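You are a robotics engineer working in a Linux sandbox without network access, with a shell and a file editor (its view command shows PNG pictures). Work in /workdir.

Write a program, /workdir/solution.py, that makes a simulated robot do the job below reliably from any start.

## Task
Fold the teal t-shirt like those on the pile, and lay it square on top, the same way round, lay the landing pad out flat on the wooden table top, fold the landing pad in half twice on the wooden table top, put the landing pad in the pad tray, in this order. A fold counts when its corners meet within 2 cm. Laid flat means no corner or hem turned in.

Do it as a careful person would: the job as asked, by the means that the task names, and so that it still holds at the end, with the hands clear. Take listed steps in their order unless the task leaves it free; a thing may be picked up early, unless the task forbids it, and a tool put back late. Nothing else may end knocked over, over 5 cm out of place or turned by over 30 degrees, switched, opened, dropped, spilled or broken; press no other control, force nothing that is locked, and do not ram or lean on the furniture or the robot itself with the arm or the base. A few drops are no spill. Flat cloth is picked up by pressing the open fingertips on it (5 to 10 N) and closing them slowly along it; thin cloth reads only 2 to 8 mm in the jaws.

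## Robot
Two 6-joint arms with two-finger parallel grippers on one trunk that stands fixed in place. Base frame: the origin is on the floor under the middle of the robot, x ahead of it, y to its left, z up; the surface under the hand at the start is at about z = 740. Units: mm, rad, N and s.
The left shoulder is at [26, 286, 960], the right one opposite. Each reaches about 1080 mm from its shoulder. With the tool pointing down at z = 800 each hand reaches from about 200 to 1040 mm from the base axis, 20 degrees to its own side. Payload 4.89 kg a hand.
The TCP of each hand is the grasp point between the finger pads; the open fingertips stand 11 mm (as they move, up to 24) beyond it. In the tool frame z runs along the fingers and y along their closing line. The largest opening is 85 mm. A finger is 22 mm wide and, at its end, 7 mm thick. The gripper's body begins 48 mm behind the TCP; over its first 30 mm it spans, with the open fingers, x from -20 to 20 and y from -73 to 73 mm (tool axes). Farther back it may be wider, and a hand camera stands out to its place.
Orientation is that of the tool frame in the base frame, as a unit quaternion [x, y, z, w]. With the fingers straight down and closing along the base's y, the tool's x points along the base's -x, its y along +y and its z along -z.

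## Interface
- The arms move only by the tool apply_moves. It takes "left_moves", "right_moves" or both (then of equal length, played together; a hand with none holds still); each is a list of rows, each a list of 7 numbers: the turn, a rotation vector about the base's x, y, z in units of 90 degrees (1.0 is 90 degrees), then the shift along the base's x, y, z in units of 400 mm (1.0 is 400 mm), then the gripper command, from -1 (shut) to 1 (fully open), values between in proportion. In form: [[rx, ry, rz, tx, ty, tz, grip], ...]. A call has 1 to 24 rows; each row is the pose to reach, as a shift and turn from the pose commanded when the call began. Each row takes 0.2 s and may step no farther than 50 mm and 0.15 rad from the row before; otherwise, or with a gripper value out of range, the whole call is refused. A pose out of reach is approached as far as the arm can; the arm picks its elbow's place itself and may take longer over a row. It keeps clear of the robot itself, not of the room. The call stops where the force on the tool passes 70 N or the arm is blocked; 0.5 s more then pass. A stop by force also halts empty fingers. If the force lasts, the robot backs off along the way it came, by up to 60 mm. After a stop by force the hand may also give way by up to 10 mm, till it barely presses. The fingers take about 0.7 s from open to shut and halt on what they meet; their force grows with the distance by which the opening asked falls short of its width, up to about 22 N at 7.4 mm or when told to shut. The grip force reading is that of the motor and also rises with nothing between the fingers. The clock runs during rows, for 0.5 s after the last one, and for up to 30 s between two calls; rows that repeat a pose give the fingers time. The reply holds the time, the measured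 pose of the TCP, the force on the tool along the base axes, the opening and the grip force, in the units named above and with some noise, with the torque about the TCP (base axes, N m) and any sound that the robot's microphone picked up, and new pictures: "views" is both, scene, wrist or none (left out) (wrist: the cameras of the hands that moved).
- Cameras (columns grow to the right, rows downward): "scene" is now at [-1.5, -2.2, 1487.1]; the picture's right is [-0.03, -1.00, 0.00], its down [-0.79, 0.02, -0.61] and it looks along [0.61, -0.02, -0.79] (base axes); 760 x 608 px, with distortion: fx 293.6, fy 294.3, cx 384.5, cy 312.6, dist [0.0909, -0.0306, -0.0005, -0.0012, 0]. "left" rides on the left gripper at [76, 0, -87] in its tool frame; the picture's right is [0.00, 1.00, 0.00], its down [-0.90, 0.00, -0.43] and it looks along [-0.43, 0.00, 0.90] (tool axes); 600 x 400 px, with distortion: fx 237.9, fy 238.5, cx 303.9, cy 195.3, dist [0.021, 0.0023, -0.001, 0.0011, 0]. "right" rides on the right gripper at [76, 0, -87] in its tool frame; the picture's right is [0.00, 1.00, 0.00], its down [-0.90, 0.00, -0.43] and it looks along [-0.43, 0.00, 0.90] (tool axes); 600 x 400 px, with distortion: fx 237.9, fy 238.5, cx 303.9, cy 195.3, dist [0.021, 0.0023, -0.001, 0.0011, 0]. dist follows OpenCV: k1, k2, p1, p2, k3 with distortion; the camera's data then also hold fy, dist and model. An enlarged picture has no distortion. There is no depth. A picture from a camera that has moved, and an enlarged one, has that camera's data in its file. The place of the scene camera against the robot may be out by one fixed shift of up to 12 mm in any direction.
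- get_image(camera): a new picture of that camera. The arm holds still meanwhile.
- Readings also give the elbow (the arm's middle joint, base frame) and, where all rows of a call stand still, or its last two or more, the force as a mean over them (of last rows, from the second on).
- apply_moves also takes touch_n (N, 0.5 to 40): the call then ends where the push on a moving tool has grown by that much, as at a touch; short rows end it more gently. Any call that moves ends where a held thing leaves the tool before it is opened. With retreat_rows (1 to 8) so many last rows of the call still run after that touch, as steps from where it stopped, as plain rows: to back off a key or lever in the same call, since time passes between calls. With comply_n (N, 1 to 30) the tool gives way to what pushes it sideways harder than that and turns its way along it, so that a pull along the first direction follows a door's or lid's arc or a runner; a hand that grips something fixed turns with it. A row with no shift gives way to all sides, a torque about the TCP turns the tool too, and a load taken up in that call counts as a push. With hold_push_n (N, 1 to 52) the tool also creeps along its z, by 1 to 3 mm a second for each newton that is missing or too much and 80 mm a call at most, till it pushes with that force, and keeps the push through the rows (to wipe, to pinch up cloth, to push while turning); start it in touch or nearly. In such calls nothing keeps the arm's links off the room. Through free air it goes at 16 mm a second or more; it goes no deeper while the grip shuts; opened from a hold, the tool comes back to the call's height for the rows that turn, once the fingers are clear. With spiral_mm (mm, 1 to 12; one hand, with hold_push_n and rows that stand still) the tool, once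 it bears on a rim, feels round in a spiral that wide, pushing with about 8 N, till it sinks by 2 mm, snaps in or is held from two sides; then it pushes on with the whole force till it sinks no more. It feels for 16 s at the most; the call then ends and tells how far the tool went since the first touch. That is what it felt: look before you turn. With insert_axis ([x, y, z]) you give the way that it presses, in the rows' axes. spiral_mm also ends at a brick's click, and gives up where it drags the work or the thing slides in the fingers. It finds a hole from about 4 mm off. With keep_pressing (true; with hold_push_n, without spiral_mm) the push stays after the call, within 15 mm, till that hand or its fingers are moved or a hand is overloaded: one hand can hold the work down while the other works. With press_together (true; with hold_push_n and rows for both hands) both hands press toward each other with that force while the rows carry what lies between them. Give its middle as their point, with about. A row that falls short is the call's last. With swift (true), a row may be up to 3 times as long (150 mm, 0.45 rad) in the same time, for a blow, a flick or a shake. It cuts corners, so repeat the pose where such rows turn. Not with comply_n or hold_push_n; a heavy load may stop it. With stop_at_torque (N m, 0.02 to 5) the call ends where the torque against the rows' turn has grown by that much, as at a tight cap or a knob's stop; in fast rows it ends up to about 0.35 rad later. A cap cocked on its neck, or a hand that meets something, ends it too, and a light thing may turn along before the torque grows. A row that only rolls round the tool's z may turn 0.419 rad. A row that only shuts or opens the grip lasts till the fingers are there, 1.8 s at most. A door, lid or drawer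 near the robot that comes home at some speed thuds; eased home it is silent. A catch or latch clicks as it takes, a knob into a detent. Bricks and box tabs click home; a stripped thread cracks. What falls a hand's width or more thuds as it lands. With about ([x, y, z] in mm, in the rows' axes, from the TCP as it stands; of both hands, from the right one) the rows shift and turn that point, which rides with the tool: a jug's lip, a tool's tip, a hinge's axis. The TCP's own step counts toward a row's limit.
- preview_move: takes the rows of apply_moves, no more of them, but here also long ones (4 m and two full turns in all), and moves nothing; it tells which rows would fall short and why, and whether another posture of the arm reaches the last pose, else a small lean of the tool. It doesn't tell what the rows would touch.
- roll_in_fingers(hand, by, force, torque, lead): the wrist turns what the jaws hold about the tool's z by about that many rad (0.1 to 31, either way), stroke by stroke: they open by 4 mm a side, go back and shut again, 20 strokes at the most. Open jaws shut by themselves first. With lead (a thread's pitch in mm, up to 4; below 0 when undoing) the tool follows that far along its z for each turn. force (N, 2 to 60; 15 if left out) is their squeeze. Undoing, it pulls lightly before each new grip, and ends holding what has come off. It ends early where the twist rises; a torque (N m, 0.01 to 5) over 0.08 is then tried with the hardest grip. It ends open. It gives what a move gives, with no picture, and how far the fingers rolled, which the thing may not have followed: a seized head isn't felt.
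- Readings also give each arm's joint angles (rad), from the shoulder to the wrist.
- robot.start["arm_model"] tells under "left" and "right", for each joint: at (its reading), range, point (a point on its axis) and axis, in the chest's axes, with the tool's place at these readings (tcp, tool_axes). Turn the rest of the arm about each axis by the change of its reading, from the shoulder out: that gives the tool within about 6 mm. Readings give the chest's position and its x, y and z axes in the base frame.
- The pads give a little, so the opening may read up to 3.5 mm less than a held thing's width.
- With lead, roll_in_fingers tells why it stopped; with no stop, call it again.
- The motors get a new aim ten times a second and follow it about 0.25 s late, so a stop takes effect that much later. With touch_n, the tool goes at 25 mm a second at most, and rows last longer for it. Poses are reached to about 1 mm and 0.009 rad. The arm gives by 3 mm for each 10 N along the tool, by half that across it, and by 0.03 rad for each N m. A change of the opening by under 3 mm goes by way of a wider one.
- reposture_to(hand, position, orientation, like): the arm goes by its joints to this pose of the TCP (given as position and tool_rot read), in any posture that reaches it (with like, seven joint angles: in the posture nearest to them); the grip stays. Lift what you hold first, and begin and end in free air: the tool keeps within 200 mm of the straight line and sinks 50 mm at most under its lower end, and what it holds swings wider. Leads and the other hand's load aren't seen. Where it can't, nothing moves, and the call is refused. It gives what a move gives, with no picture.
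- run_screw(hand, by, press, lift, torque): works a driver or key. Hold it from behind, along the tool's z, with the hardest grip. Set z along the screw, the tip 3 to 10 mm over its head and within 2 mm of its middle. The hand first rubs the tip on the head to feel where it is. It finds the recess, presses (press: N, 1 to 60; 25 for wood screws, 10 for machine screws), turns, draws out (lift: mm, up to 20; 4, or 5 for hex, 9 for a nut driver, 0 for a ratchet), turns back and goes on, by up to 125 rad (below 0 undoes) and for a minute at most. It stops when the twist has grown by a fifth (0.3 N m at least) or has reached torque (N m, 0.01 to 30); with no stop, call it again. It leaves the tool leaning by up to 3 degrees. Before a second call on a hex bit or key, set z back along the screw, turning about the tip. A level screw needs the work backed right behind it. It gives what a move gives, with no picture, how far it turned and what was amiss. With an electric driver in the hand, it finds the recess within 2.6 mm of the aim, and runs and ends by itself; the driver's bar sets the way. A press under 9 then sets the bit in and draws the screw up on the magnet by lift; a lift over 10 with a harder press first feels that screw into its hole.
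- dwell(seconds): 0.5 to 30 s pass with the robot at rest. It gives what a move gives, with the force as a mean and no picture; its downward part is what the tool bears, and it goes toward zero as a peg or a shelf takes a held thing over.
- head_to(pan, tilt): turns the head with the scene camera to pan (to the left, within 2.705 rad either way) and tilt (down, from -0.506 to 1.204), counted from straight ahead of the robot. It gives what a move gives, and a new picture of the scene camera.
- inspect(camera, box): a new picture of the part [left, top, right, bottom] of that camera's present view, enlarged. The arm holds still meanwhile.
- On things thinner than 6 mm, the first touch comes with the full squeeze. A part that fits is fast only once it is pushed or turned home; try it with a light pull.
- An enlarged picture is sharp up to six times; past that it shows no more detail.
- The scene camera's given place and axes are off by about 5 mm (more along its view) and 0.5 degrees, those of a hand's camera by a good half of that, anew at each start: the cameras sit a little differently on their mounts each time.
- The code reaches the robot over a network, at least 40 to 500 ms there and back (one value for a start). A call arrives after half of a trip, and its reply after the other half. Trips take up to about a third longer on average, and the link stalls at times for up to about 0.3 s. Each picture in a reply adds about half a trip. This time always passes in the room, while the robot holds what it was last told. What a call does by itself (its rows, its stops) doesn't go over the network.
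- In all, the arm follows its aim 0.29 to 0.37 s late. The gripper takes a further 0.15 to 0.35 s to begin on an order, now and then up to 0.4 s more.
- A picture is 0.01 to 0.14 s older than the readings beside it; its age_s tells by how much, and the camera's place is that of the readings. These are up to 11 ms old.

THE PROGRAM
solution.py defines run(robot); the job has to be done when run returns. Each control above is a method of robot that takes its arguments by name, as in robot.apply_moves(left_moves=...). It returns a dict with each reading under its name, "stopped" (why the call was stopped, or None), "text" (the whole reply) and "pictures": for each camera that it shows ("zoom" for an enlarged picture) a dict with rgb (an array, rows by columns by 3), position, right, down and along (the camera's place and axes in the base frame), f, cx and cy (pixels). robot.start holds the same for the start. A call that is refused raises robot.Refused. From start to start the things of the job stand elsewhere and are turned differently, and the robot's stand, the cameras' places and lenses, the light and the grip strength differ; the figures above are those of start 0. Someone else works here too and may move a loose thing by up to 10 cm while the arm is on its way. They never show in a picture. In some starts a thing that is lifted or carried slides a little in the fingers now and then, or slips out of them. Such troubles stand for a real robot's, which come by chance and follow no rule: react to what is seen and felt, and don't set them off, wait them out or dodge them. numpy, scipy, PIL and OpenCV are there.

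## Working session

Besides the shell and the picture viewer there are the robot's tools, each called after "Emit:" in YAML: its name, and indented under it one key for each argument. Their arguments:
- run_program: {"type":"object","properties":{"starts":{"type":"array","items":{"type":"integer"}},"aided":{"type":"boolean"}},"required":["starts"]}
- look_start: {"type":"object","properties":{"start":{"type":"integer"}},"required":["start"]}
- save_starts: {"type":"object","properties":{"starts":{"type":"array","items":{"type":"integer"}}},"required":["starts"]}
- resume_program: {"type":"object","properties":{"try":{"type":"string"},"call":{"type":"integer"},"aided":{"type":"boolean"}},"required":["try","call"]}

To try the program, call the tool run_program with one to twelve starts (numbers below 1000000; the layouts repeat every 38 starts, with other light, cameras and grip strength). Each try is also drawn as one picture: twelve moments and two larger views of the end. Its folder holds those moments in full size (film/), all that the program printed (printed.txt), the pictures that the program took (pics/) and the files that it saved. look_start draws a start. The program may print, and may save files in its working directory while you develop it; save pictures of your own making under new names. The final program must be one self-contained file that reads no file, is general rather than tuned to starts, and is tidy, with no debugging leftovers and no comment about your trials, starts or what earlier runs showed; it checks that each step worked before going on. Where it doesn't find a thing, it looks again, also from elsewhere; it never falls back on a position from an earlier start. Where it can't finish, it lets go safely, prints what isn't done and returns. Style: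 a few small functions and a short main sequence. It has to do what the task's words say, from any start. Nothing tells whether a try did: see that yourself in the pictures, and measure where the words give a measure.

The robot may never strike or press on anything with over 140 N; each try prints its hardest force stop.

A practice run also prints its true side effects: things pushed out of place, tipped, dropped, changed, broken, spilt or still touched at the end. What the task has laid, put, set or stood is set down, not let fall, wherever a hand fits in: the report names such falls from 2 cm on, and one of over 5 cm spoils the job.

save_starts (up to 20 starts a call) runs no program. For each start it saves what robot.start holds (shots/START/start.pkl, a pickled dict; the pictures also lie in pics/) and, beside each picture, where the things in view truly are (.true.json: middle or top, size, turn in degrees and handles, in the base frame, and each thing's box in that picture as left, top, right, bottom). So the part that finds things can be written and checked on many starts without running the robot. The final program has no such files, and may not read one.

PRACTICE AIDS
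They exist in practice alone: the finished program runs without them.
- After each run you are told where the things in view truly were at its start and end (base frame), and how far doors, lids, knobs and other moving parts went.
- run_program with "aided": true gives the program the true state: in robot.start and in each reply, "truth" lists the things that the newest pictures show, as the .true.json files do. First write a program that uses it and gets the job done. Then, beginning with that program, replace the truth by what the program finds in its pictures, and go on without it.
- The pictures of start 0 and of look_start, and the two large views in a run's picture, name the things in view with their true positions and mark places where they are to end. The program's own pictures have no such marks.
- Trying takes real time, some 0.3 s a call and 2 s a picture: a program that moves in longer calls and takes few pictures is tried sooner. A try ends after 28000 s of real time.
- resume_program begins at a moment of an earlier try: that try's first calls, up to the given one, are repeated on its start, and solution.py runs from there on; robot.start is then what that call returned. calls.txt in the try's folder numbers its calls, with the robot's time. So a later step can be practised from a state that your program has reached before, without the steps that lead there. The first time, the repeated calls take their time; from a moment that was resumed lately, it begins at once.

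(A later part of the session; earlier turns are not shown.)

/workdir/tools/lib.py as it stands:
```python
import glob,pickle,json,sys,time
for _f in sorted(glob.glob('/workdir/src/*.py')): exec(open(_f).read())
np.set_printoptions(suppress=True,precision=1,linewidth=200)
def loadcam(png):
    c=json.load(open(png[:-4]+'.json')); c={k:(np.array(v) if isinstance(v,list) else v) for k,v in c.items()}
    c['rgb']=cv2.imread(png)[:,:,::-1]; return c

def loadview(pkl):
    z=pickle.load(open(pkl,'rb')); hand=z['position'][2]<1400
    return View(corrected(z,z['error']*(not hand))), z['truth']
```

```bash
cd /workdir; cat dev/spy.py dev/real.py; cat tools/pb.sh tools/build.sh tools/m.sh tools/steps.sh; ls runs/065_start1026
```

```text
import pickle, time, sys, os, re, traceback
T0 = time.time(); BUDGET = 9999
STD = ("time_s", "left_", "right_", "chest", "head", "left joints", "right joints", "stops so far")
np.set_printoptions(suppress=True, precision=2, linewidth=200)
I = lambda v: str(np.round(v).astype(int).tolist()).replace(" ", "")
_m = re.search(r"start(\d+)", os.getcwd()); K = int(_m.group(1)) if _m else 0


class Spy:
    def __init__(s, robot):
        s.r = robot; s.start = robot.start; s.Refused = robot.Refused; s.truth = {}; s.n = 0; s.calls = 0; s.last = robot.start; s.zoom = None
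        sys.stdout = open("log.txt", "w", buffering=1)
        s.note(robot.start)

    def note(s, r):
        t = r.get("truth") or []
        for o in t if isinstance(t, list) else t.get("things", []):
            if o["name"].startswith("folded") and o["centre"][2] < 760: continue
            s.truth.setdefault(o["name"], {}).update(o)
            old = s.truth.get("_" + o["name"])
            if "corners" in o and (old is None or np.abs(np.array(old) - o["own_corners"]).max() > 2):
                s.truth["_" + o["name"]] = o["own_corners"]
                print("    TRUE", o["name"][:4], str([o["own_corners"], o.get("neck"), o["top_z"], o["lies_open"]]).replace(".0,", ",").replace(".0]", "]").replace(" ", ""))

    def __getattr__(s, name):
        def call(**kw):
            if s.last["time_s"] - s.start["time_s"] > BUDGET: raise TimeoutError("budget")
            r = getattr(s.r, name)(**kw)
            s.calls += 1
            if name == "apply_moves":
                s.last = r
                for l in r["text"].split("\n"):
                    if not l.startswith(STD): print("   ! call", s.calls, l[:200])
                s.say("   hold" if "hold_push_n" in kw else "      ")
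            s.zoom = r.get("pictures", {}).get("zoom", s.zoom)
            s.note(r)
            return r
        return call

    def say(s, tag=""):
        L = s.last
        print(tag, "#%d t=%.0f w=%.0f" % (s.calls, L["time_s"], time.time() - T0), *["%s %s F%s o%.1f g%.0f" % (h[0], I(L[h + "_position"]), I(L[h + "_wrist_force"]), L[h + "_opening"], L[h + "_grip_force"]) for h in HANDS])

    def keep(s, name):
        s.n += 1
        name = "%02d_%s" % (s.n, name)
        pickle.dump({**s.zoom, "truth": s.truth, "error": s.bench.eye.error}, open(name + ".pkl", "wb"))
        cv2.imwrite(name + ".png", s.zoom["rgb"][:, :, ::-1])


FITS = []
_fitted = Frame.fitted.__func__
def _fit(cls, outline, near):
    FITS.append(_fitted(cls, outline, near)); return FITS[-1]
Frame.fitted = classmethod(_fit)


def spread(c3):
    d = np.linalg.norm(c3[:, None] - c3, axis=2)
    return d.max() if d.max() < 250 else np.sort(d)[:, 1].max()


def watched(step):
    def inner(bench, *a, **k):
        s = bench.arms.robot; s.bench = bench; name = step.__name__; verdict = "ok"; out = None
        print("BEGIN", name, "#%d" % s.calls)
        try:
            out = step(bench, *a, **k)
            return out
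        except Exception as e:
            verdict = "FAIL " + str(e); raise
        finally:
            if name in ("draw_out", "shake_out", "hang_out") and verdict == "ok": Frame.fitted(bench.find("pad", 2), 0)
            if name == "fold_once" and verdict == "ok": bench.eye.look(out.rim()); FITS.append(out.turned(1))
            s.keep(name)
            f = FITS[-1] if FITS else Frame((0, 0), 0); t = ""
            shirt = name in SHIRT_STEPS
            o = s.truth.get("teal t-shirt" if shirt else "landing pad")
            if name == "fold_again" and out: f = out
            if name == "even_corners": f = a[0]
            if name == "corner_spread" and out is not None: t = "apart %.0f " % out
            if o and name != "survey":
                c3 = np.array(o["own_corners"]); c = f.local(c3[:, :2])
                if shirt: t = "corners %s neck %s" % (I(c), I(f.local(o["neck"][:2])))
                elif name in ("lay_flat", "draw_out", "hang_out", "shake_out"): t = "sides " + I(np.linalg.norm(c - np.roll(c, 1, 0), axis=1)) + " diag " + I(np.linalg.norm(c[:2] - c[2:], axis=1)) + " turn %.1f" % heading((c3[3] - c3[0])[:2])
                elif name == "fold_once": t = "pairs %s %s max %.0f" % (I(c[0] - c[3]), I(c[1] - c[2]), spread(c3))
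                elif name == "corner_stack": t += "true %s z %s max %.0f" % (I(c[[1, 2, 3, 0]]), I(c3[[1, 2, 3, 0], 2] - 740), spread(c3))
                elif name == "take_doubled": t = "centres top %.1f bottom %.1f" % (c[:2, 0].mean(), c[2:, 0].mean())
                else: t += "up %s max %.0f" % (I(c[[2, 3, 0]] - c[1]), spread(c3))
                t += " top %d open %.2f" % (o["top_z"] - 740, o["lies_open"])
            if o and name in ("survey", "stack"): t += " pile " + I(f.local(s.truth["folded teal t-shirt"]["centre"][:2]))
            print("STEP", name, "t=%.0f" % s.last["time_s"], I(f.centre), "%.2f" % f.angle, "size", I(f.size), t, verdict)
    inner.__name__ = step.__name__
    return inner


SHIRT_STEPS = ("survey", "fold_sides", "fold_across", "stack")
for _n in SHIRT_STEPS + ("hang_out", "draw_out", "shake_out", "lay_flat", "fold_once", "fold_again", "corner_spread", "even_corners", "put_in_tray"): globals()[_n] = watched(globals()[_n])
_run = run
def run(robot):
    try: _run(Spy(robot))
    except Exception: print("Gave up", traceback.format_exc()[-400:].replace("\n", "|"))

def quick_survey(bench):
    s = bench.arms.robot; s.bench = bench
    bench.eye.error = np.array(ERRS[K])
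    bench.arms.park(); bench.eye.turn(0)
    bench.table = hull(np.vstack(bench.eye.look().outlines(["wood"], 0)))
    bench.seen["pile"] = Frame(np.add(s.truth["wooden table top"]["top"][:2], (-160, -405)), 0, (229, 189)).rim()

def run(robot):
    bench = Bench(Spy(robot))
    try:
        quick_survey(bench); dump(bench); trial(bench)
    except Exception as e:
        print("Gave up", traceback.format_exc()[-600:] if not isinstance(e, (Failed, TimeoutError)) else e)

def trial(bench):
    pad = attempt(1, fold_pad, bench, iter([True]))
    tray = attempt(2, put_in_tray, bench, pad)
    corner_spread(bench, tray.angle + 2.5 * QUARTER)

def m(bench, f, tag, pic=False):
    view = bench.eye.look(Frame(f.at(80, 80), f.angle, (260, 260)).rim(), 10)
    if pic: bench.arms.robot.keep(tag)
    c = true_corners(bench); l = f.local(c[:, :2]); top = bench.arms.robot.truth["landing pad"]["top_z"] - 740
    print("STEP m", tag, I(l[[2, 3, 0]] - l[1]), "%.0f" % spread(c), "z%d" % top)
    return view, l
#!/bin/sh
cd /workdir && tools/build.sh dev/spy.py dev/padonly.py dev/errs.py dev/real.py "$@"; date
#!/bin/sh
cd /workdir && cat src/*.py "$@" > solution.py && python3 -m py_compile solution.py && wc -l solution.py
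#!/bin/sh
cd /workdir; for d in runs/$1_*; do printf "%s " ${d#*start}; grep -E "^(STEP (m |lay_flat.*FAIL|put_in)|VAR|Gave|   !|[A-Za-z]*Error)" $d/log.txt | sed -E "s/^STEP m //; s/^STEP lay_flat.*/flatFAIL/; s/^STEP put_in_tray.* up/TRAY/; s/ top [0-9]+ open [0-9.]+//; s/^VAR //; s/'//g; s/\],\[/ /g; s/\[\[/(/; s/\]\]/)/; s/, /,/g; s/: /:/g; s/ +$//" | cut -c1-150 | tr '\n' ';'; echo; done; date
#!/bin/sh
# steps.sh RUN [pattern]
cd /workdir; for d in runs/$1_*; do echo "== ${d#*start} L$(( ${d#*start} % 38 ))"; grep -E "^(STEP (${2:-.})|VAR|Gave|   !|[A-Za-z]*Error)" $d/log.txt | sed -E 's/^STEP //; s/t=[0-9]+ \[[-0-9,]*\] [-0-9.]* //; s/size \[0,0\] //; s/ ok$//; s/; the commanded.*//; s/ \(the readings.*//; /^(corner_stack|take_d)/s/ top [0-9]+ open [0-9.]+//; s/^corner_stack/ cs/' | cut -c1-170; done
01_survey.pkl
01_survey.png
02_fold_sides.pkl
02_fold_sides.png
03_fold_across.pkl
03_fold_across.png
04_stack.pkl
04_stack.png
05_hang_out.pkl
05_hang_out.png
06_lay_flat.pkl
06_lay_flat.png
07_fold_once.pkl
07_fold_once.png
08_fold_again.pkl
08_fold_again.png
09_even_corners.pkl
09_even_corners.png
10_put_in_tray.pkl
10_put_in_tray.png
11_corner_spread.pkl
11_corner_spread.png
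calls.txt
film
film.png
log.txt
pics
printed.txt
solution.py
```

```bash
cd /workdir; ls runs/065_start1026/film; cat tools/mont.py; python3 tools/mont.py my/m1.png 4 400 runs/065_start*/*_stack.png; python3 tools/mont.py my/m2.png 4 400 runs/065_start*/*_put_in_tray.png;  python3 tools/mont.py my/m3.png 4 400 runs/065_start*/*_even_corners.png; tools/steps.sh 065
```

```text
00_0s.png
01_16s.png
02_40s.png
03_66s.png
04_93s.png
05_112s.png
06_132s.png
07_157s.png
08_185s.png
09_232s.png
10_278s.png
11_320s.png
import sys,cv2,numpy as np
out=sys.argv[1]; cols=int(sys.argv[2]); w=int(sys.argv[3]); fs=sys.argv[4:]
ims=[]
for f in fs:
    if "*" in f: continue
    im=cv2.imread(f); s=w/im.shape[1]; im=cv2.resize(im,(w,int(im.shape[0]*s)),interpolation=cv2.INTER_AREA if s<1 else cv2.INTER_CUBIC)
    cv2.putText(im,'/'.join(f.split('/')[-2:])[:-4],(4,14),0,.45,(0,255,255),1); ims.append(im)
rows=[]
for k in range(0,len(ims),cols):
    r=ims[k:k+cols]; H=max(i.shape[0] for i in r)
    r=[np.pad(i,((0,H-i.shape[0]),(0,0),(0,0))) for i in r]+[np.zeros((H,w,3),np.uint8)]*(cols-len(r))
    rows.append(np.hstack(r))
cv2.imwrite(out,np.vstack(rows))
== 1026 L0
survey size [205,176] 
fold_sides size [430,165] 
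fold_across size [216,206] 
stack size [212,198] 
hang_out size [386,381] 
lay_flat size [387,382] 
fold_once size [380,190] 
fold_again 
even_corners 
put_in_tray size [300,269] 
corner_spread size [300,269] apart 12 
== 1027 L1
survey size [201,172] 
fold_sides size [427,173] 
fold_across size [222,198] 
stack size [207,188] 
draw_out size [349,348] 
   ! call 104 stopped in row 7 (right hand): the force on the tool passed its limit at 70 N
hang_out size [377,380] 
hang_out size [382,379] 
lay_flat size [382,380] 
fold_once size [380,190] 
fold_again 
even_corners 
put_in_tray size [279,269] 
corner_spread size [279,269] apart 9 
== 1031 L5
survey size [199,171] 
fold_sides size [426,165] 
fold_across size [239,195] 
stack size [204,182] 
draw_out size [354,350] 
hang_out size [377,379] 
hang_out size [385,379] 
lay_flat size [384,380] 
fold_once size [380,190] 
fold_again 
even_corners 
put_in_tray size [280,270] 
corner_spread size [280,270] apart 14 
== 1035 L9
survey size [203,176] 
fold_sides size [429,170] 
fold_across size [219,185] 
stack size [214,185] 
hang_out size [214,185]  FAIL the pad's corners were not free
hang_out size [382,381] 
lay_flat size [384,381] 
fold_once size [380,190] 
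fold_again 
even_corners 
put_in_tray size [285,271] 
corner_spread size [285,271] apart 3 
== 1038 L12
survey size [202,174] 
fold_sides size [428,167] 
fold_across size [233,196] 
stack size [213,188] 
hang_out size [213,188]  FAIL the pad's corners were not free
hang_out size [388,380] 
lay_flat size [386,381] 
fold_once size [380,190] 
fold_again 
even_corners 
put_in_tray size [288,274] 
corner_spread size [288,274] apart 10 
== 1041 L15
survey size [201,173] 
fold_sides size [430,164] 
fold_across size [221,186] 
stack size [210,183] 
draw_out size [358,352] 
hang_out size [378,382] 
hang_out size [384,379] 
lay_flat size [384,381] 
fold_once size [380,190] 
fold_again 
even_corners 
put_in_tray size [284,269] 
corner_spread size [284,269] apart 32 
Gave up, as the corners do not meet in the tray. Not done: put it in the tray.
== 1046 L20
survey size [210,177] 
fold_sides size [427,168] 
fold_across size [226,184] 
stack size [214,183] 
hang_out size [381,374] 
lay_flat size [383,377] 
fold_once size [380,190] 
fold_again 
even_corners 
put_in_tray size [291,264] 
corner_spread size [291,264] apart 3 
== 1048 L22
survey size [203,175] 
fold_sides size [434,173] 
fold_across size [224,208] 
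stack size [209,192] 
hang_out size [209,192]  FAIL the pad's corners were not free
hang_out size [387,382] 
lay_flat size [387,383] 
fold_once size [380,190] 
fold_again 
even_corners 
put_in_tray size [294,269] 
corner_spread size [294,269] apart 16 
== 1054 L28
survey size [205,176] 
fold_sides size [426,167] 
fold_across size [223,194] 
stack size [209,186] 
draw_out size [355,351] 
hang_out size [376,375] 
hang_out size [368,376] 
hang_out size [384,377] 
lay_flat size [383,381] 
fold_once size [380,190] 
fold_again 
even_corners 
put_in_tray size [275,281] 
corner_spread size [275,281] apart 15 
== 1056 L30
survey size [201,173] 
fold_sides size [432,166] 
fold_across size [221,201] 
stack size [213,193] 
hang_out size [387,382] 
lay_flat size [387,383] 
fold_once size [380,190] 
fold_again 
even_corners 
put_in_tray size [288,270] 
corner_spread size [288,270] apart 3 
== 1059 L33
survey size [204,175] 
fold_sides size [427,167] 
fold_across size [236,196] 
stack size [218,192] 
hang_out size [383,382] 
lay_flat size [384,382] 
fold_once size [380,190] 
fold_again 
even_corners 
put_in_tray size [292,267] 
corner_spread size [292,267] apart 8 
== 1063 L37
survey size [196,170] 
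fold_sides size [428,166] 
fold_across size [225,206] 
stack size [205,188] 
hang_out size [387,381] 
lay_flat size [387,382] 
fold_once size [380,190] 
fold_again 
even_corners 
put_in_tray size [294,268] 
corner_spread size [294,268] apart 4 
```

View /workdir/my/m1.png

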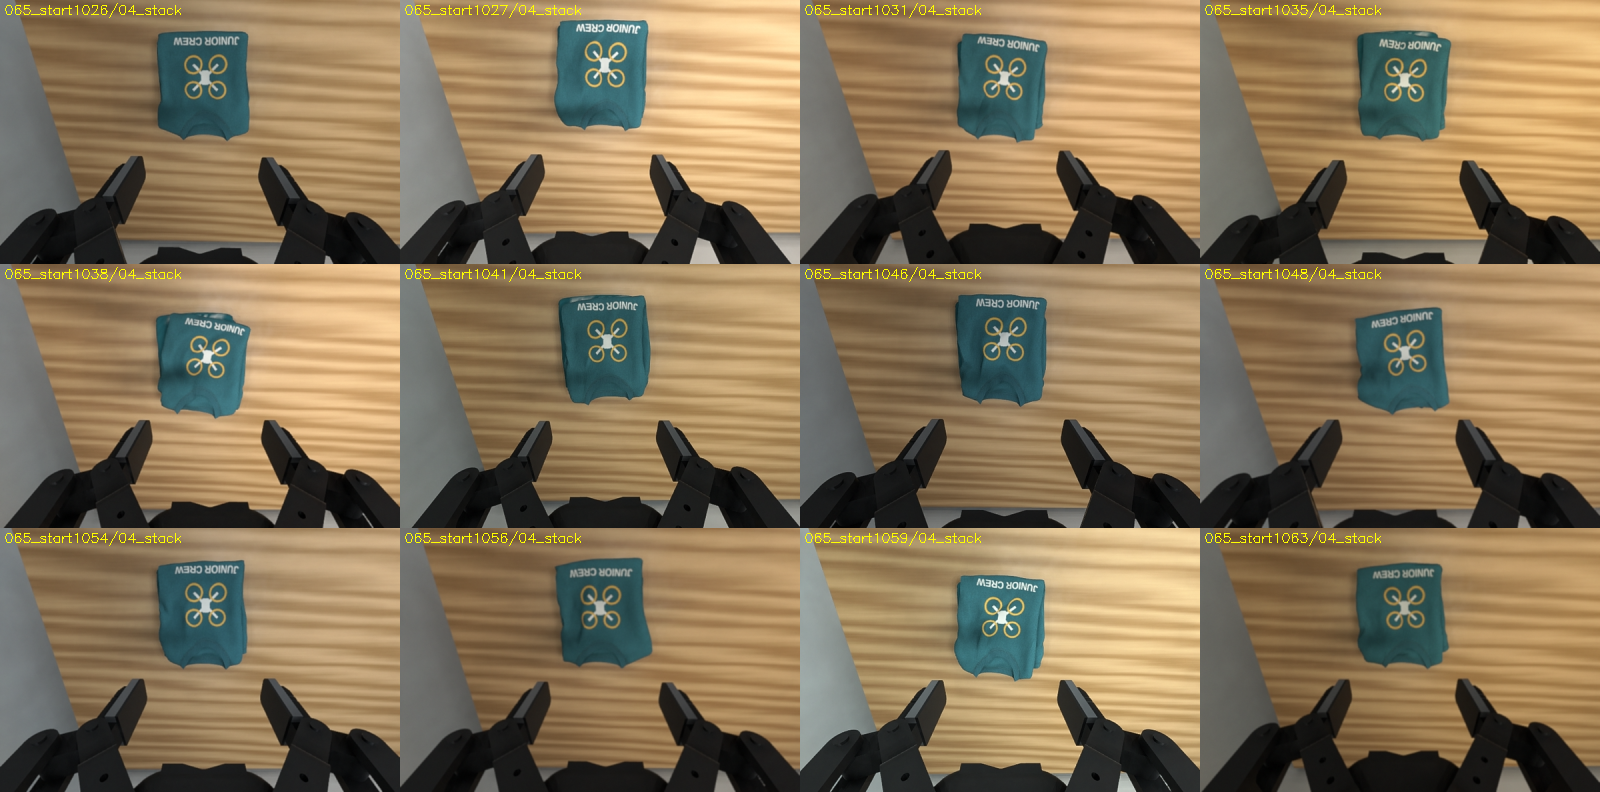

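View /workdir/my/m2.png

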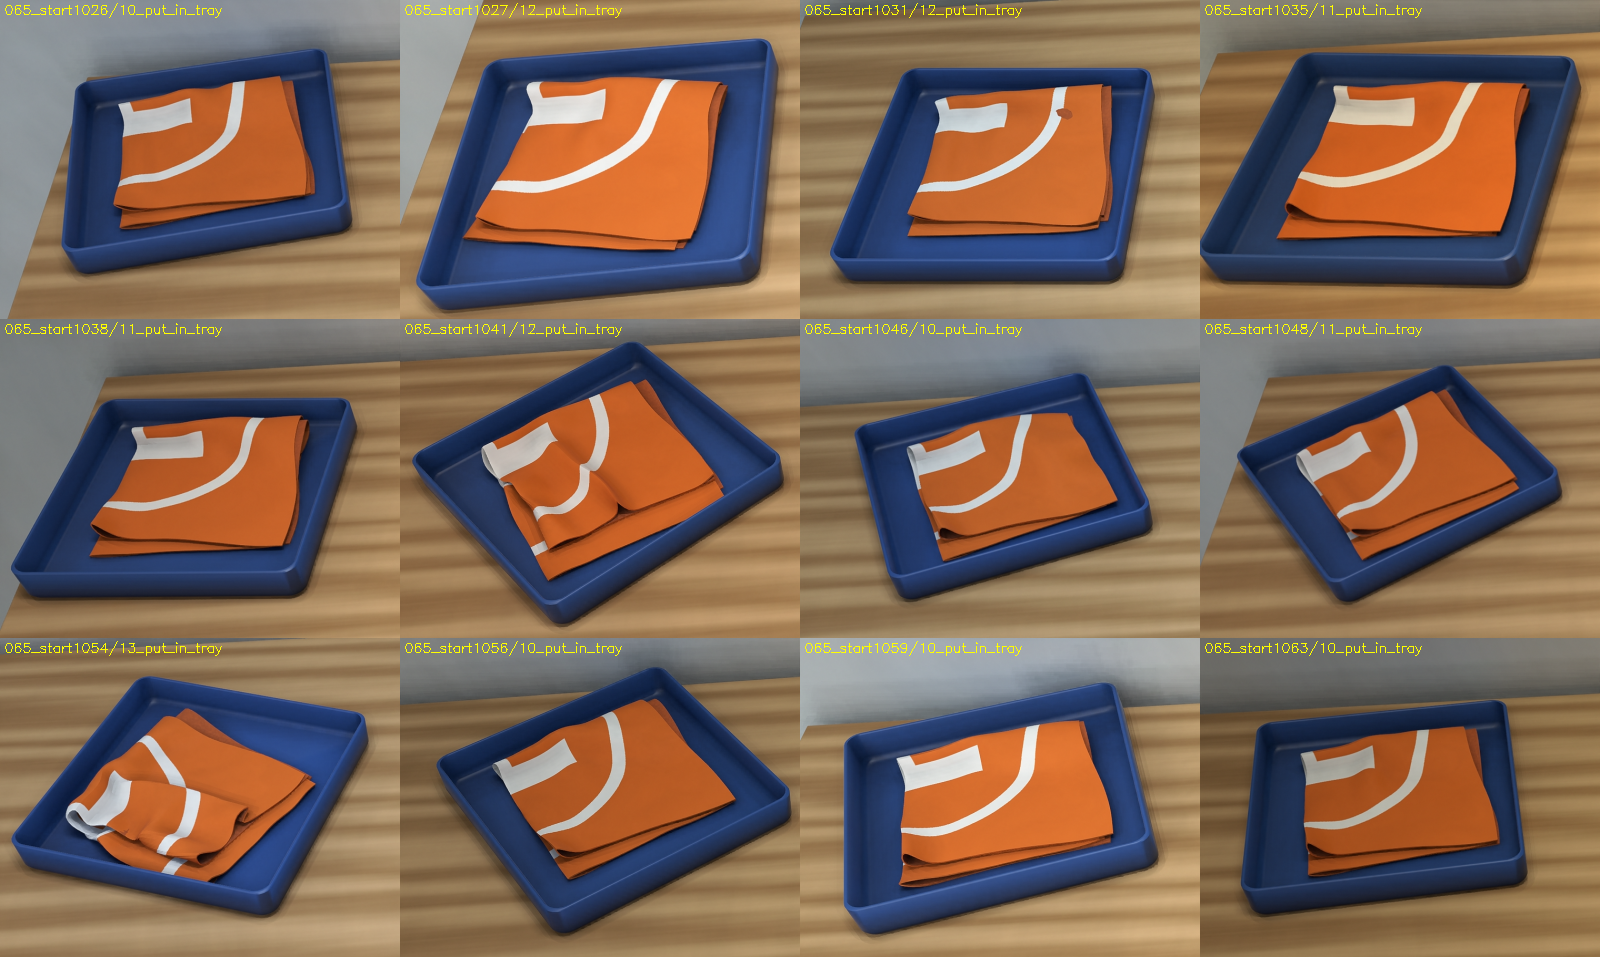

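View /workdir/my/m3.png

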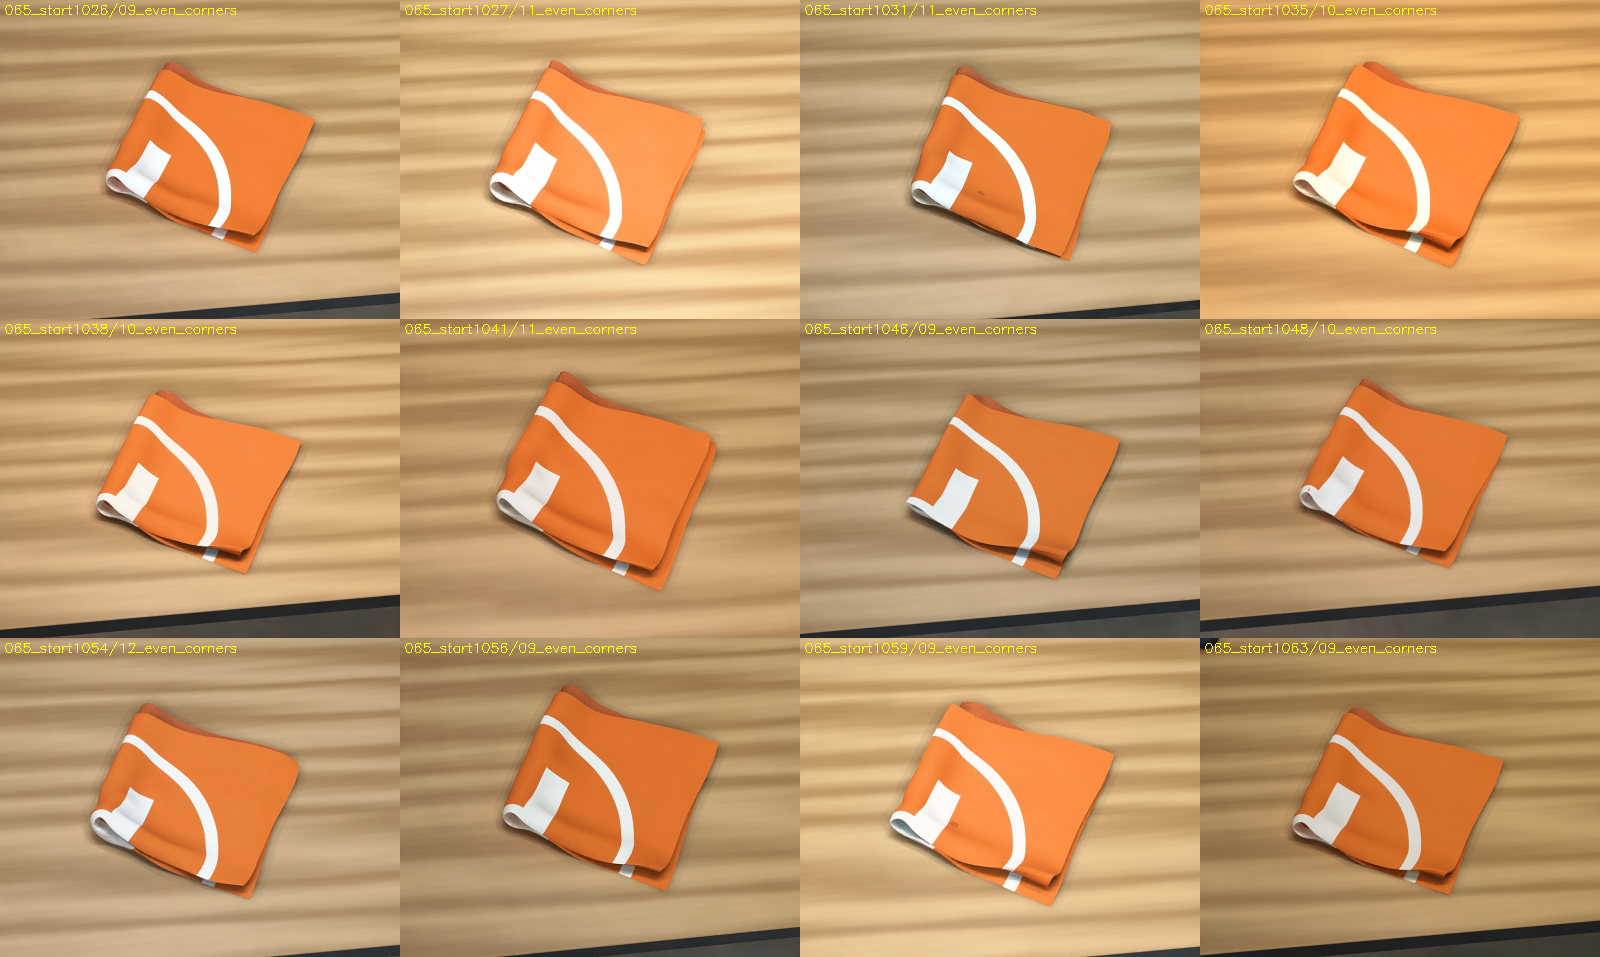

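```bash
cd /workdir; for d in runs/065_*; do echo $d; awk '/BEGIN even_corners/,/STEP even_corners/' $d/log.txt | grep -c '#'; awk '/BEGIN put_in_tray/,/STEP put_in_tray/' $d/log.txt | grep -E '#.* l ' | sed -E 's/ r \[.*//; s/ t=[0-9]+ w=[0-9]+//' | sed -n 3,7p | tr '\n' ' ' | tr -s ' '; echo; done; ls runs/065_start1041/pics | tail -22 | tr '\n' ' '; cat tools/tow.py
```

```text
runs/065_start1026
4
 hold #153 l [494,-5,767] F[2,2,10] o3.7 g30 #154 l [493,-5,767] F[2,1,5] o3.7 g30 #155 l [711,265,819] F[0,0,0] o3.7 g30 #157 l [986,398,777] F[1,0,1] o3.7 g30 #158 l [986,398,777] F[0,0,0] o30.5 g0 
runs/065_start1027
4
 hold #203 l [494,-35,768] F[2,3,10] o13.8 g42 #204 l [494,-36,768] F[1,3,7] o13.8 g41 #205 l [505,334,819] F[0,0,0] o3.3 g42 #207 l [749,416,777] F[-1,0,2] o3.3 g42 #208 l [749,417,777] F[0,1,-1] o30.5 g0 
runs/065_start1031
4
 hold #198 l [434,-65,767] F[1,1,8] o3.3 g32 #199 l [433,-65,767] F[1,2,6] o3.3 g32 #200 l [526,256,819] F[1,1,0] o3.3 g32 #202 l [826,318,776] F[0,0,2] o3.3 g31 #203 l [826,319,775] F[0,1,-1] o30.4 g0 
runs/065_start1035
4
 hold #160 l [495,-11,767] F[2,2,6] o4.1 g20 #161 l [495,-11,767] F[0,1,4] o3.6 g20 #162 l [609,339,820] F[-1,0,0] o3.6 g19 #163 l [618,353,822] F[0,0,1] o3.6 g20 #165 l [918,413,774] F[0,0,1] o3.6 g19 
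runs/065_start1038
4
 hold #161 l [527,-4,767] F[2,3,9] o3.8 g28 #162 l [526,-4,767] F[2,0,6] o3.8 g29 #163 l [657,338,818] F[0,1,1] o3.0 g28 #164 l [687,420,821] F[0,0,0] o3.0 g29 #166 l [984,488,776] F[0,-1,0] o3.0 g29 
runs/065_start1041
4
 hold #201 l [434,-35,768] F[2,2,8] o3.5 g28 #202 l [434,-35,768] F[2,1,5] o3.5 g28 #203 l [631,108,819] F[1,0,0] o3.1 g28 #205 l [805,358,778] F[0,0,2] o3.1 g28 #206 l [805,358,777] F[0,0,-1] o30.4 g0 
runs/065_start1046
4
 hold #154 l [522,-11,767] F[0,3,8] o3.9 g35 #155 l [522,-10,767] F[1,1,4] o3.6 g35 #156 l [762,167,819] F[0,0,0] o3.6 g35 #158 l [1005,345,777] F[0,0,1] o3.6 g35 #159 l [1005,345,776] F[0,0,-1] o30.6 g0 
runs/065_start1048
4
 hold #159 l [524,-5,768] F[2,2,9] o13.8 g21 #160 l [524,-6,768] F[1,3,6] o13.8 g21 #161 l [759,195,820] F[1,0,-1] o3.4 g21 #163 l [956,431,776] F[0,0,0] o3.4 g21 #164 l [956,431,776] F[0,0,1] o29.7 g0 
runs/065_start1054
4
 hold #229 l [494,-38,770] F[1,-4,11] o4.2 g25 #230 l [494,-38,770] F[1,-2,8] o4.2 g25 #231 l [787,55,820] F[0,1,-1] o3.4 g25 #233 l [801,361,777] F[1,-1,4] o3.6 g25 #234 l [802,362,777] F[0,0,0] o29.4 g0 
runs/065_start1056
4
 hold #151 l [437,-33,767] F[2,2,8] o3.6 g33 #152 l [437,-33,768] F[1,1,5] o3.6 g33 #153 l [690,28,820] F[0,-1,0] o3.6 g33 #155 l [896,255,777] F[0,0,0] o3.6 g33 #156 l [897,255,777] F[0,0,1] o30.4 g0 
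runs/065_start1059
4
 hold #151 l [492,-9,767] F[1,-2,6] o3.8 g27 #152 l [492,-9,767] F[2,1,4] o3.8 g27 #153 l [687,306,818] F[1,-1,0] o3.8 g28 #154 l [725,364,822] F[0,1,0] o3.7 g27 #156 l [980,530,776] F[-1,0,1] o3.7 g27 
runs/065_start1063
4
 hold #153 l [526,-34,767] F[1,4,8] o3.5 g31 #154 l [526,-33,767] F[2,0,5] o3.2 g31 #155 l [733,167,821] F[-1,0,0] o3.2 g31 #157 l [1013,282,776] F[0,0,1] o3.2 g31 #158 l [1013,282,775] F[0,0,1] o30.1 g0 
226_zoom.json 226_zoom.png 227_zoom.json 227_zoom.png 228_zoom.json 228_zoom.png 229_zoom.json 229_zoom.png 232_zoom.json 232_zoom.png 237_zoom.json 237_zoom.png 243_zoom.json 243_zoom.png 244_zoom.json 244_zoom.png 245_zoom.json 245_zoom.png 246_zoom.json 246_zoom.png 248_zoom.json 248_zoom.png import re,glob,sys,numpy as np
for d in sorted(sum([glob.glob(f'/workdir/runs/{r}_*') for r in sys.argv[1:]],[])):
    L=open(d+'/log.txt').read()
    if 'STEP put_in_tray' not in L: continue
    a=L.index('BEGIN put_in_tray'); seg=L[a:L.index('STEP put_in_tray')]
    tray=float(re.search(r'STEP put_in_tray t=\d+ \S+ (\S+)',L).group(1))
    laid=float(re.findall(r'STEP fold_once t=\d+ \S+ (\S+)',L[:a])[-1])
    c=np.array(eval(re.findall(r'TRUE land (\S+)',L[:a])[-1])[0]); out=[]; n=None
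    def rel(c,ang):
        R=np.array([[np.cos(ang),np.sin(ang)],[-np.sin(ang),np.cos(ang)]]); return ' '.join('%d,%d'%tuple(np.round(x)) for x in (c[[2,3,0],:2]-c[1,:2])@R.T)
    lines=seg.split('\n')
    for i,l in enumerate(lines):
        m=re.search(r'#\d+ t=\d+ w=\d+ l (\S+) F(\S+) o(\S+)',l)
        if not m: continue
        if 'hold' in l: n=0; out.append('('+rel(c,laid)+')')
        for x in lines[i+1:i+3]:
            if '#' in x: break
            if 'TRUE land' in x: c=np.array(eval(x.split()[2])[0])
        if n is None: continue
        n+=1
        if n>=2 and float(m.group(3))<25: out.append('o%s(%s)z%d'%(m.group(3),rel(c,laid if n==2 else tray),c[1,2]-740))
    print(d[14:17],d[23:],'%.1f'%(tray-laid),' '.join(out),'END',rel(c,tray))
```

```bash
cd /workdir; cat tools/plan.py; cat dev/padonly.py | head -50; ls dev | tr '\n' ' '; cat dev/v64.py 2>/dev/null
```

```text
exec(open('/workdir/tools/lib.py').read())
L=pickle.load(open('/workdir/my/layouts.pkl','rb'))
class FA:
    def __init__(s): s.p={}; s.bad=0; s.low=999
    def at(s,h): return s.p[h]
    def tension(s): return 3
    def holding(s,h): return True
    def go(s,*steps,pace=0):
        for st in steps:
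            if len(st)==2 and s.p:
                for t in (.25,.5,.75,1):
                    e=eased({h:s.p[h]+(st[h]-s.p[h])*t for h in HANDS})
                    if arm_gap(e)<14: s.bad+=1
                    s.low=min([s.low]+[arm_shape(h,e[h])[0] for h in e])
            s.p=dict(st)
        s.back=min(arm_shape(h,moved(p,-rotation(p).apply(40*UP)))[0] for h,p in s.p.items())
    def let_go(s,*a): pass
class B(Bench):
    def __init__(s): s.arms=FA(); s.seen={}
    def take(s,thing,left,right,height=0,turns=ALONG,**k):
        s.arms.p=abreast(*between(left,right),0,0,turns=turns); s.arms.bad=0 if feasible(s.arms.p) else 100; s.arms.low=999
for k,th in L.items():
    t0=time.time(); b=B(); T=np.array(th['wooden table top']['top'][:2]); t=th['pad tray']
    tray=Frame(t.get('top',t.get('centre'))[:2],np.radians(t['yaw']),(290,290)); pile=Frame(T+(-160,-405),0,(204,175))
    C=np.array(th['landing pad']['own_corners'])[:,:2]
    b.table=Frame(T,0,(730,1580)).rim(); b.seen={'tray':tray.rim(),'pile':Frame(pile.centre,0,(229,189)).rim(),'pad':evenly(C)}
    out=[]
    def rep(f): out.append('%s %.2f s%d/%d%s'%((f.centre-T).astype(int),f.angle,b.arms.low,b.arms.back,' BAD%d'%b.arms.bad if b.arms.bad else '')); return f
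    try:
        b.take('t-shirt',T+(-314,79),T+(84,79),4,(-QUARTER,-QUARTER)); f=rep(b.lay('t-shirt',Frame(T+(-80,-40),.87,(175,432)),SIDES_UNDER))
        s=f.turned(-1); b.take('t-shirt',s.at(0,68),s.at(0,-68)); f=rep(b.lay('t-shirt',Frame(pile.at(0,340),0,pile.size),HEM_UNDER)); out.append(str(pile.local(f.centre).astype(int)))
        b.pinched=[]; b.take('pad',np.array([650,100.]),np.array([650,-176.]),turns=ACROSS)
        f=rep(b.lay('pad',Frame((560,-30),0,(400,400)),SPREAD)); b.take('pad',f.at(0,173),f.at(0,-173),turns=(QUARTER,QUARTER))
        f=rep(b.lay("pad", Frame((560, 0), -0.5, (PAD_SIDE / 2, PAD_SIDE)), DOUBLED, lambda frame: [swing(frame, 175, turn) for turn in (1, 2, 3)]))
    except Failed as e: out.append(str(e))
    print(k,T.astype(int),' | '.join(out))

def dump(bench):
    a = bench.arms
    o = bench.find("t-shirt", 3); c = o.mean(0); p = bench.seen["pile"].mean(0)
    a.go({"right": pose(c, 100, 0, opening=48)}, {"right": pose(c, 0, 0, opening=48)})
    now = a.at("right"); a.play([{"right": moved(now, opening=x)} for x in (48, 0, 0)], hold_push_n=7.5)
    a.go({"right": pose(c + (0, -100), 330)}, {"right": pose(p + (0, -200), 330)}, {"right": pose(p + (0, -200), 300, opening=60)}, pace=46)
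    del bench.seen["t-shirt"]

def snap(bench, name, places, height=10):
    bench.eye.look(places, height); bench.arms.robot.keep(name)

def run(robot):
    bench = Bench(Spy(robot))
    try:
        survey(bench); dump(bench); trial(bench)
    except Exception as e:
        print("Gave up", traceback.format_exc()[-600:] if not isinstance(e, Failed) else e)

STARTS = [76, 78, 79, 80, 83, 84, 85, 86, 88, 89, 92, 98]
VAR = STARTS.index(K) if K in STARTS else 0

def hand_snap(bench, name, hands=HANDS, box=(100, 30, 500, 330)):
    for h in hands:
        bench.eye.robot.inspect(camera=h, box=list(box)); bench.arms.robot.keep(name + "_" + h)

def true_corners(bench):
    return np.array(bench.arms.robot.truth["landing pad"]["own_corners"])


def trial(bench, first=True):
    pad = attempt(1, fold_pad, bench, iter([first]))
    tray = attempt(2, put_in_tray, bench, pad)
    attempt(2, even_corners, bench, tray.angle + 2.5 * QUARTER, TRAY_FLOOR)
    bench.find("pad", 10); bench.arms.robot.keep("end")

def note(bench, tag, f, pic=True):
    arms = bench.arms
    bench.eye.look(Frame(f.centre, f.angle, (380, 260)).rim(), 40)
    if pic: arms.robot.keep(tag)
    c = true_corners(bench)
    print("STEP", tag, I(f.local(c[:, :2])), I(c[:, 2] - 740), "d03", I(np.r_[f.local(c[0, :2]) - f.local(c[3, :2]), c[0, 2] - c[3, 2]]), "d12", I(np.r_[f.local(c[1, :2]) - f.local(c[2, :2]), c[1, 2] - c[2, 2]]), arms.opening("left"), arms.opening("right"), "T %.1f" % arms.tension(), "top", arms.robot.truth["landing pad"]["top_z"] - 740)

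base.py dbg.py e1.py e10.py e2.py e3.py e4.py e5.py e6.py e7.py e8.py e9.py errs.py ident.py once.py padonly.py quick.py real.py res.py spy.py v14.py v16.py v17.py v18.py v19.py v20.py v21.py v22.py v23.py v24.py v25.py v26.py v31.py v36.py v40.py v41.py v42.py v43.py v45.py v46.py v49.py v50.py v51.py v57.py v58.py v59.py v60.py x.py 
```

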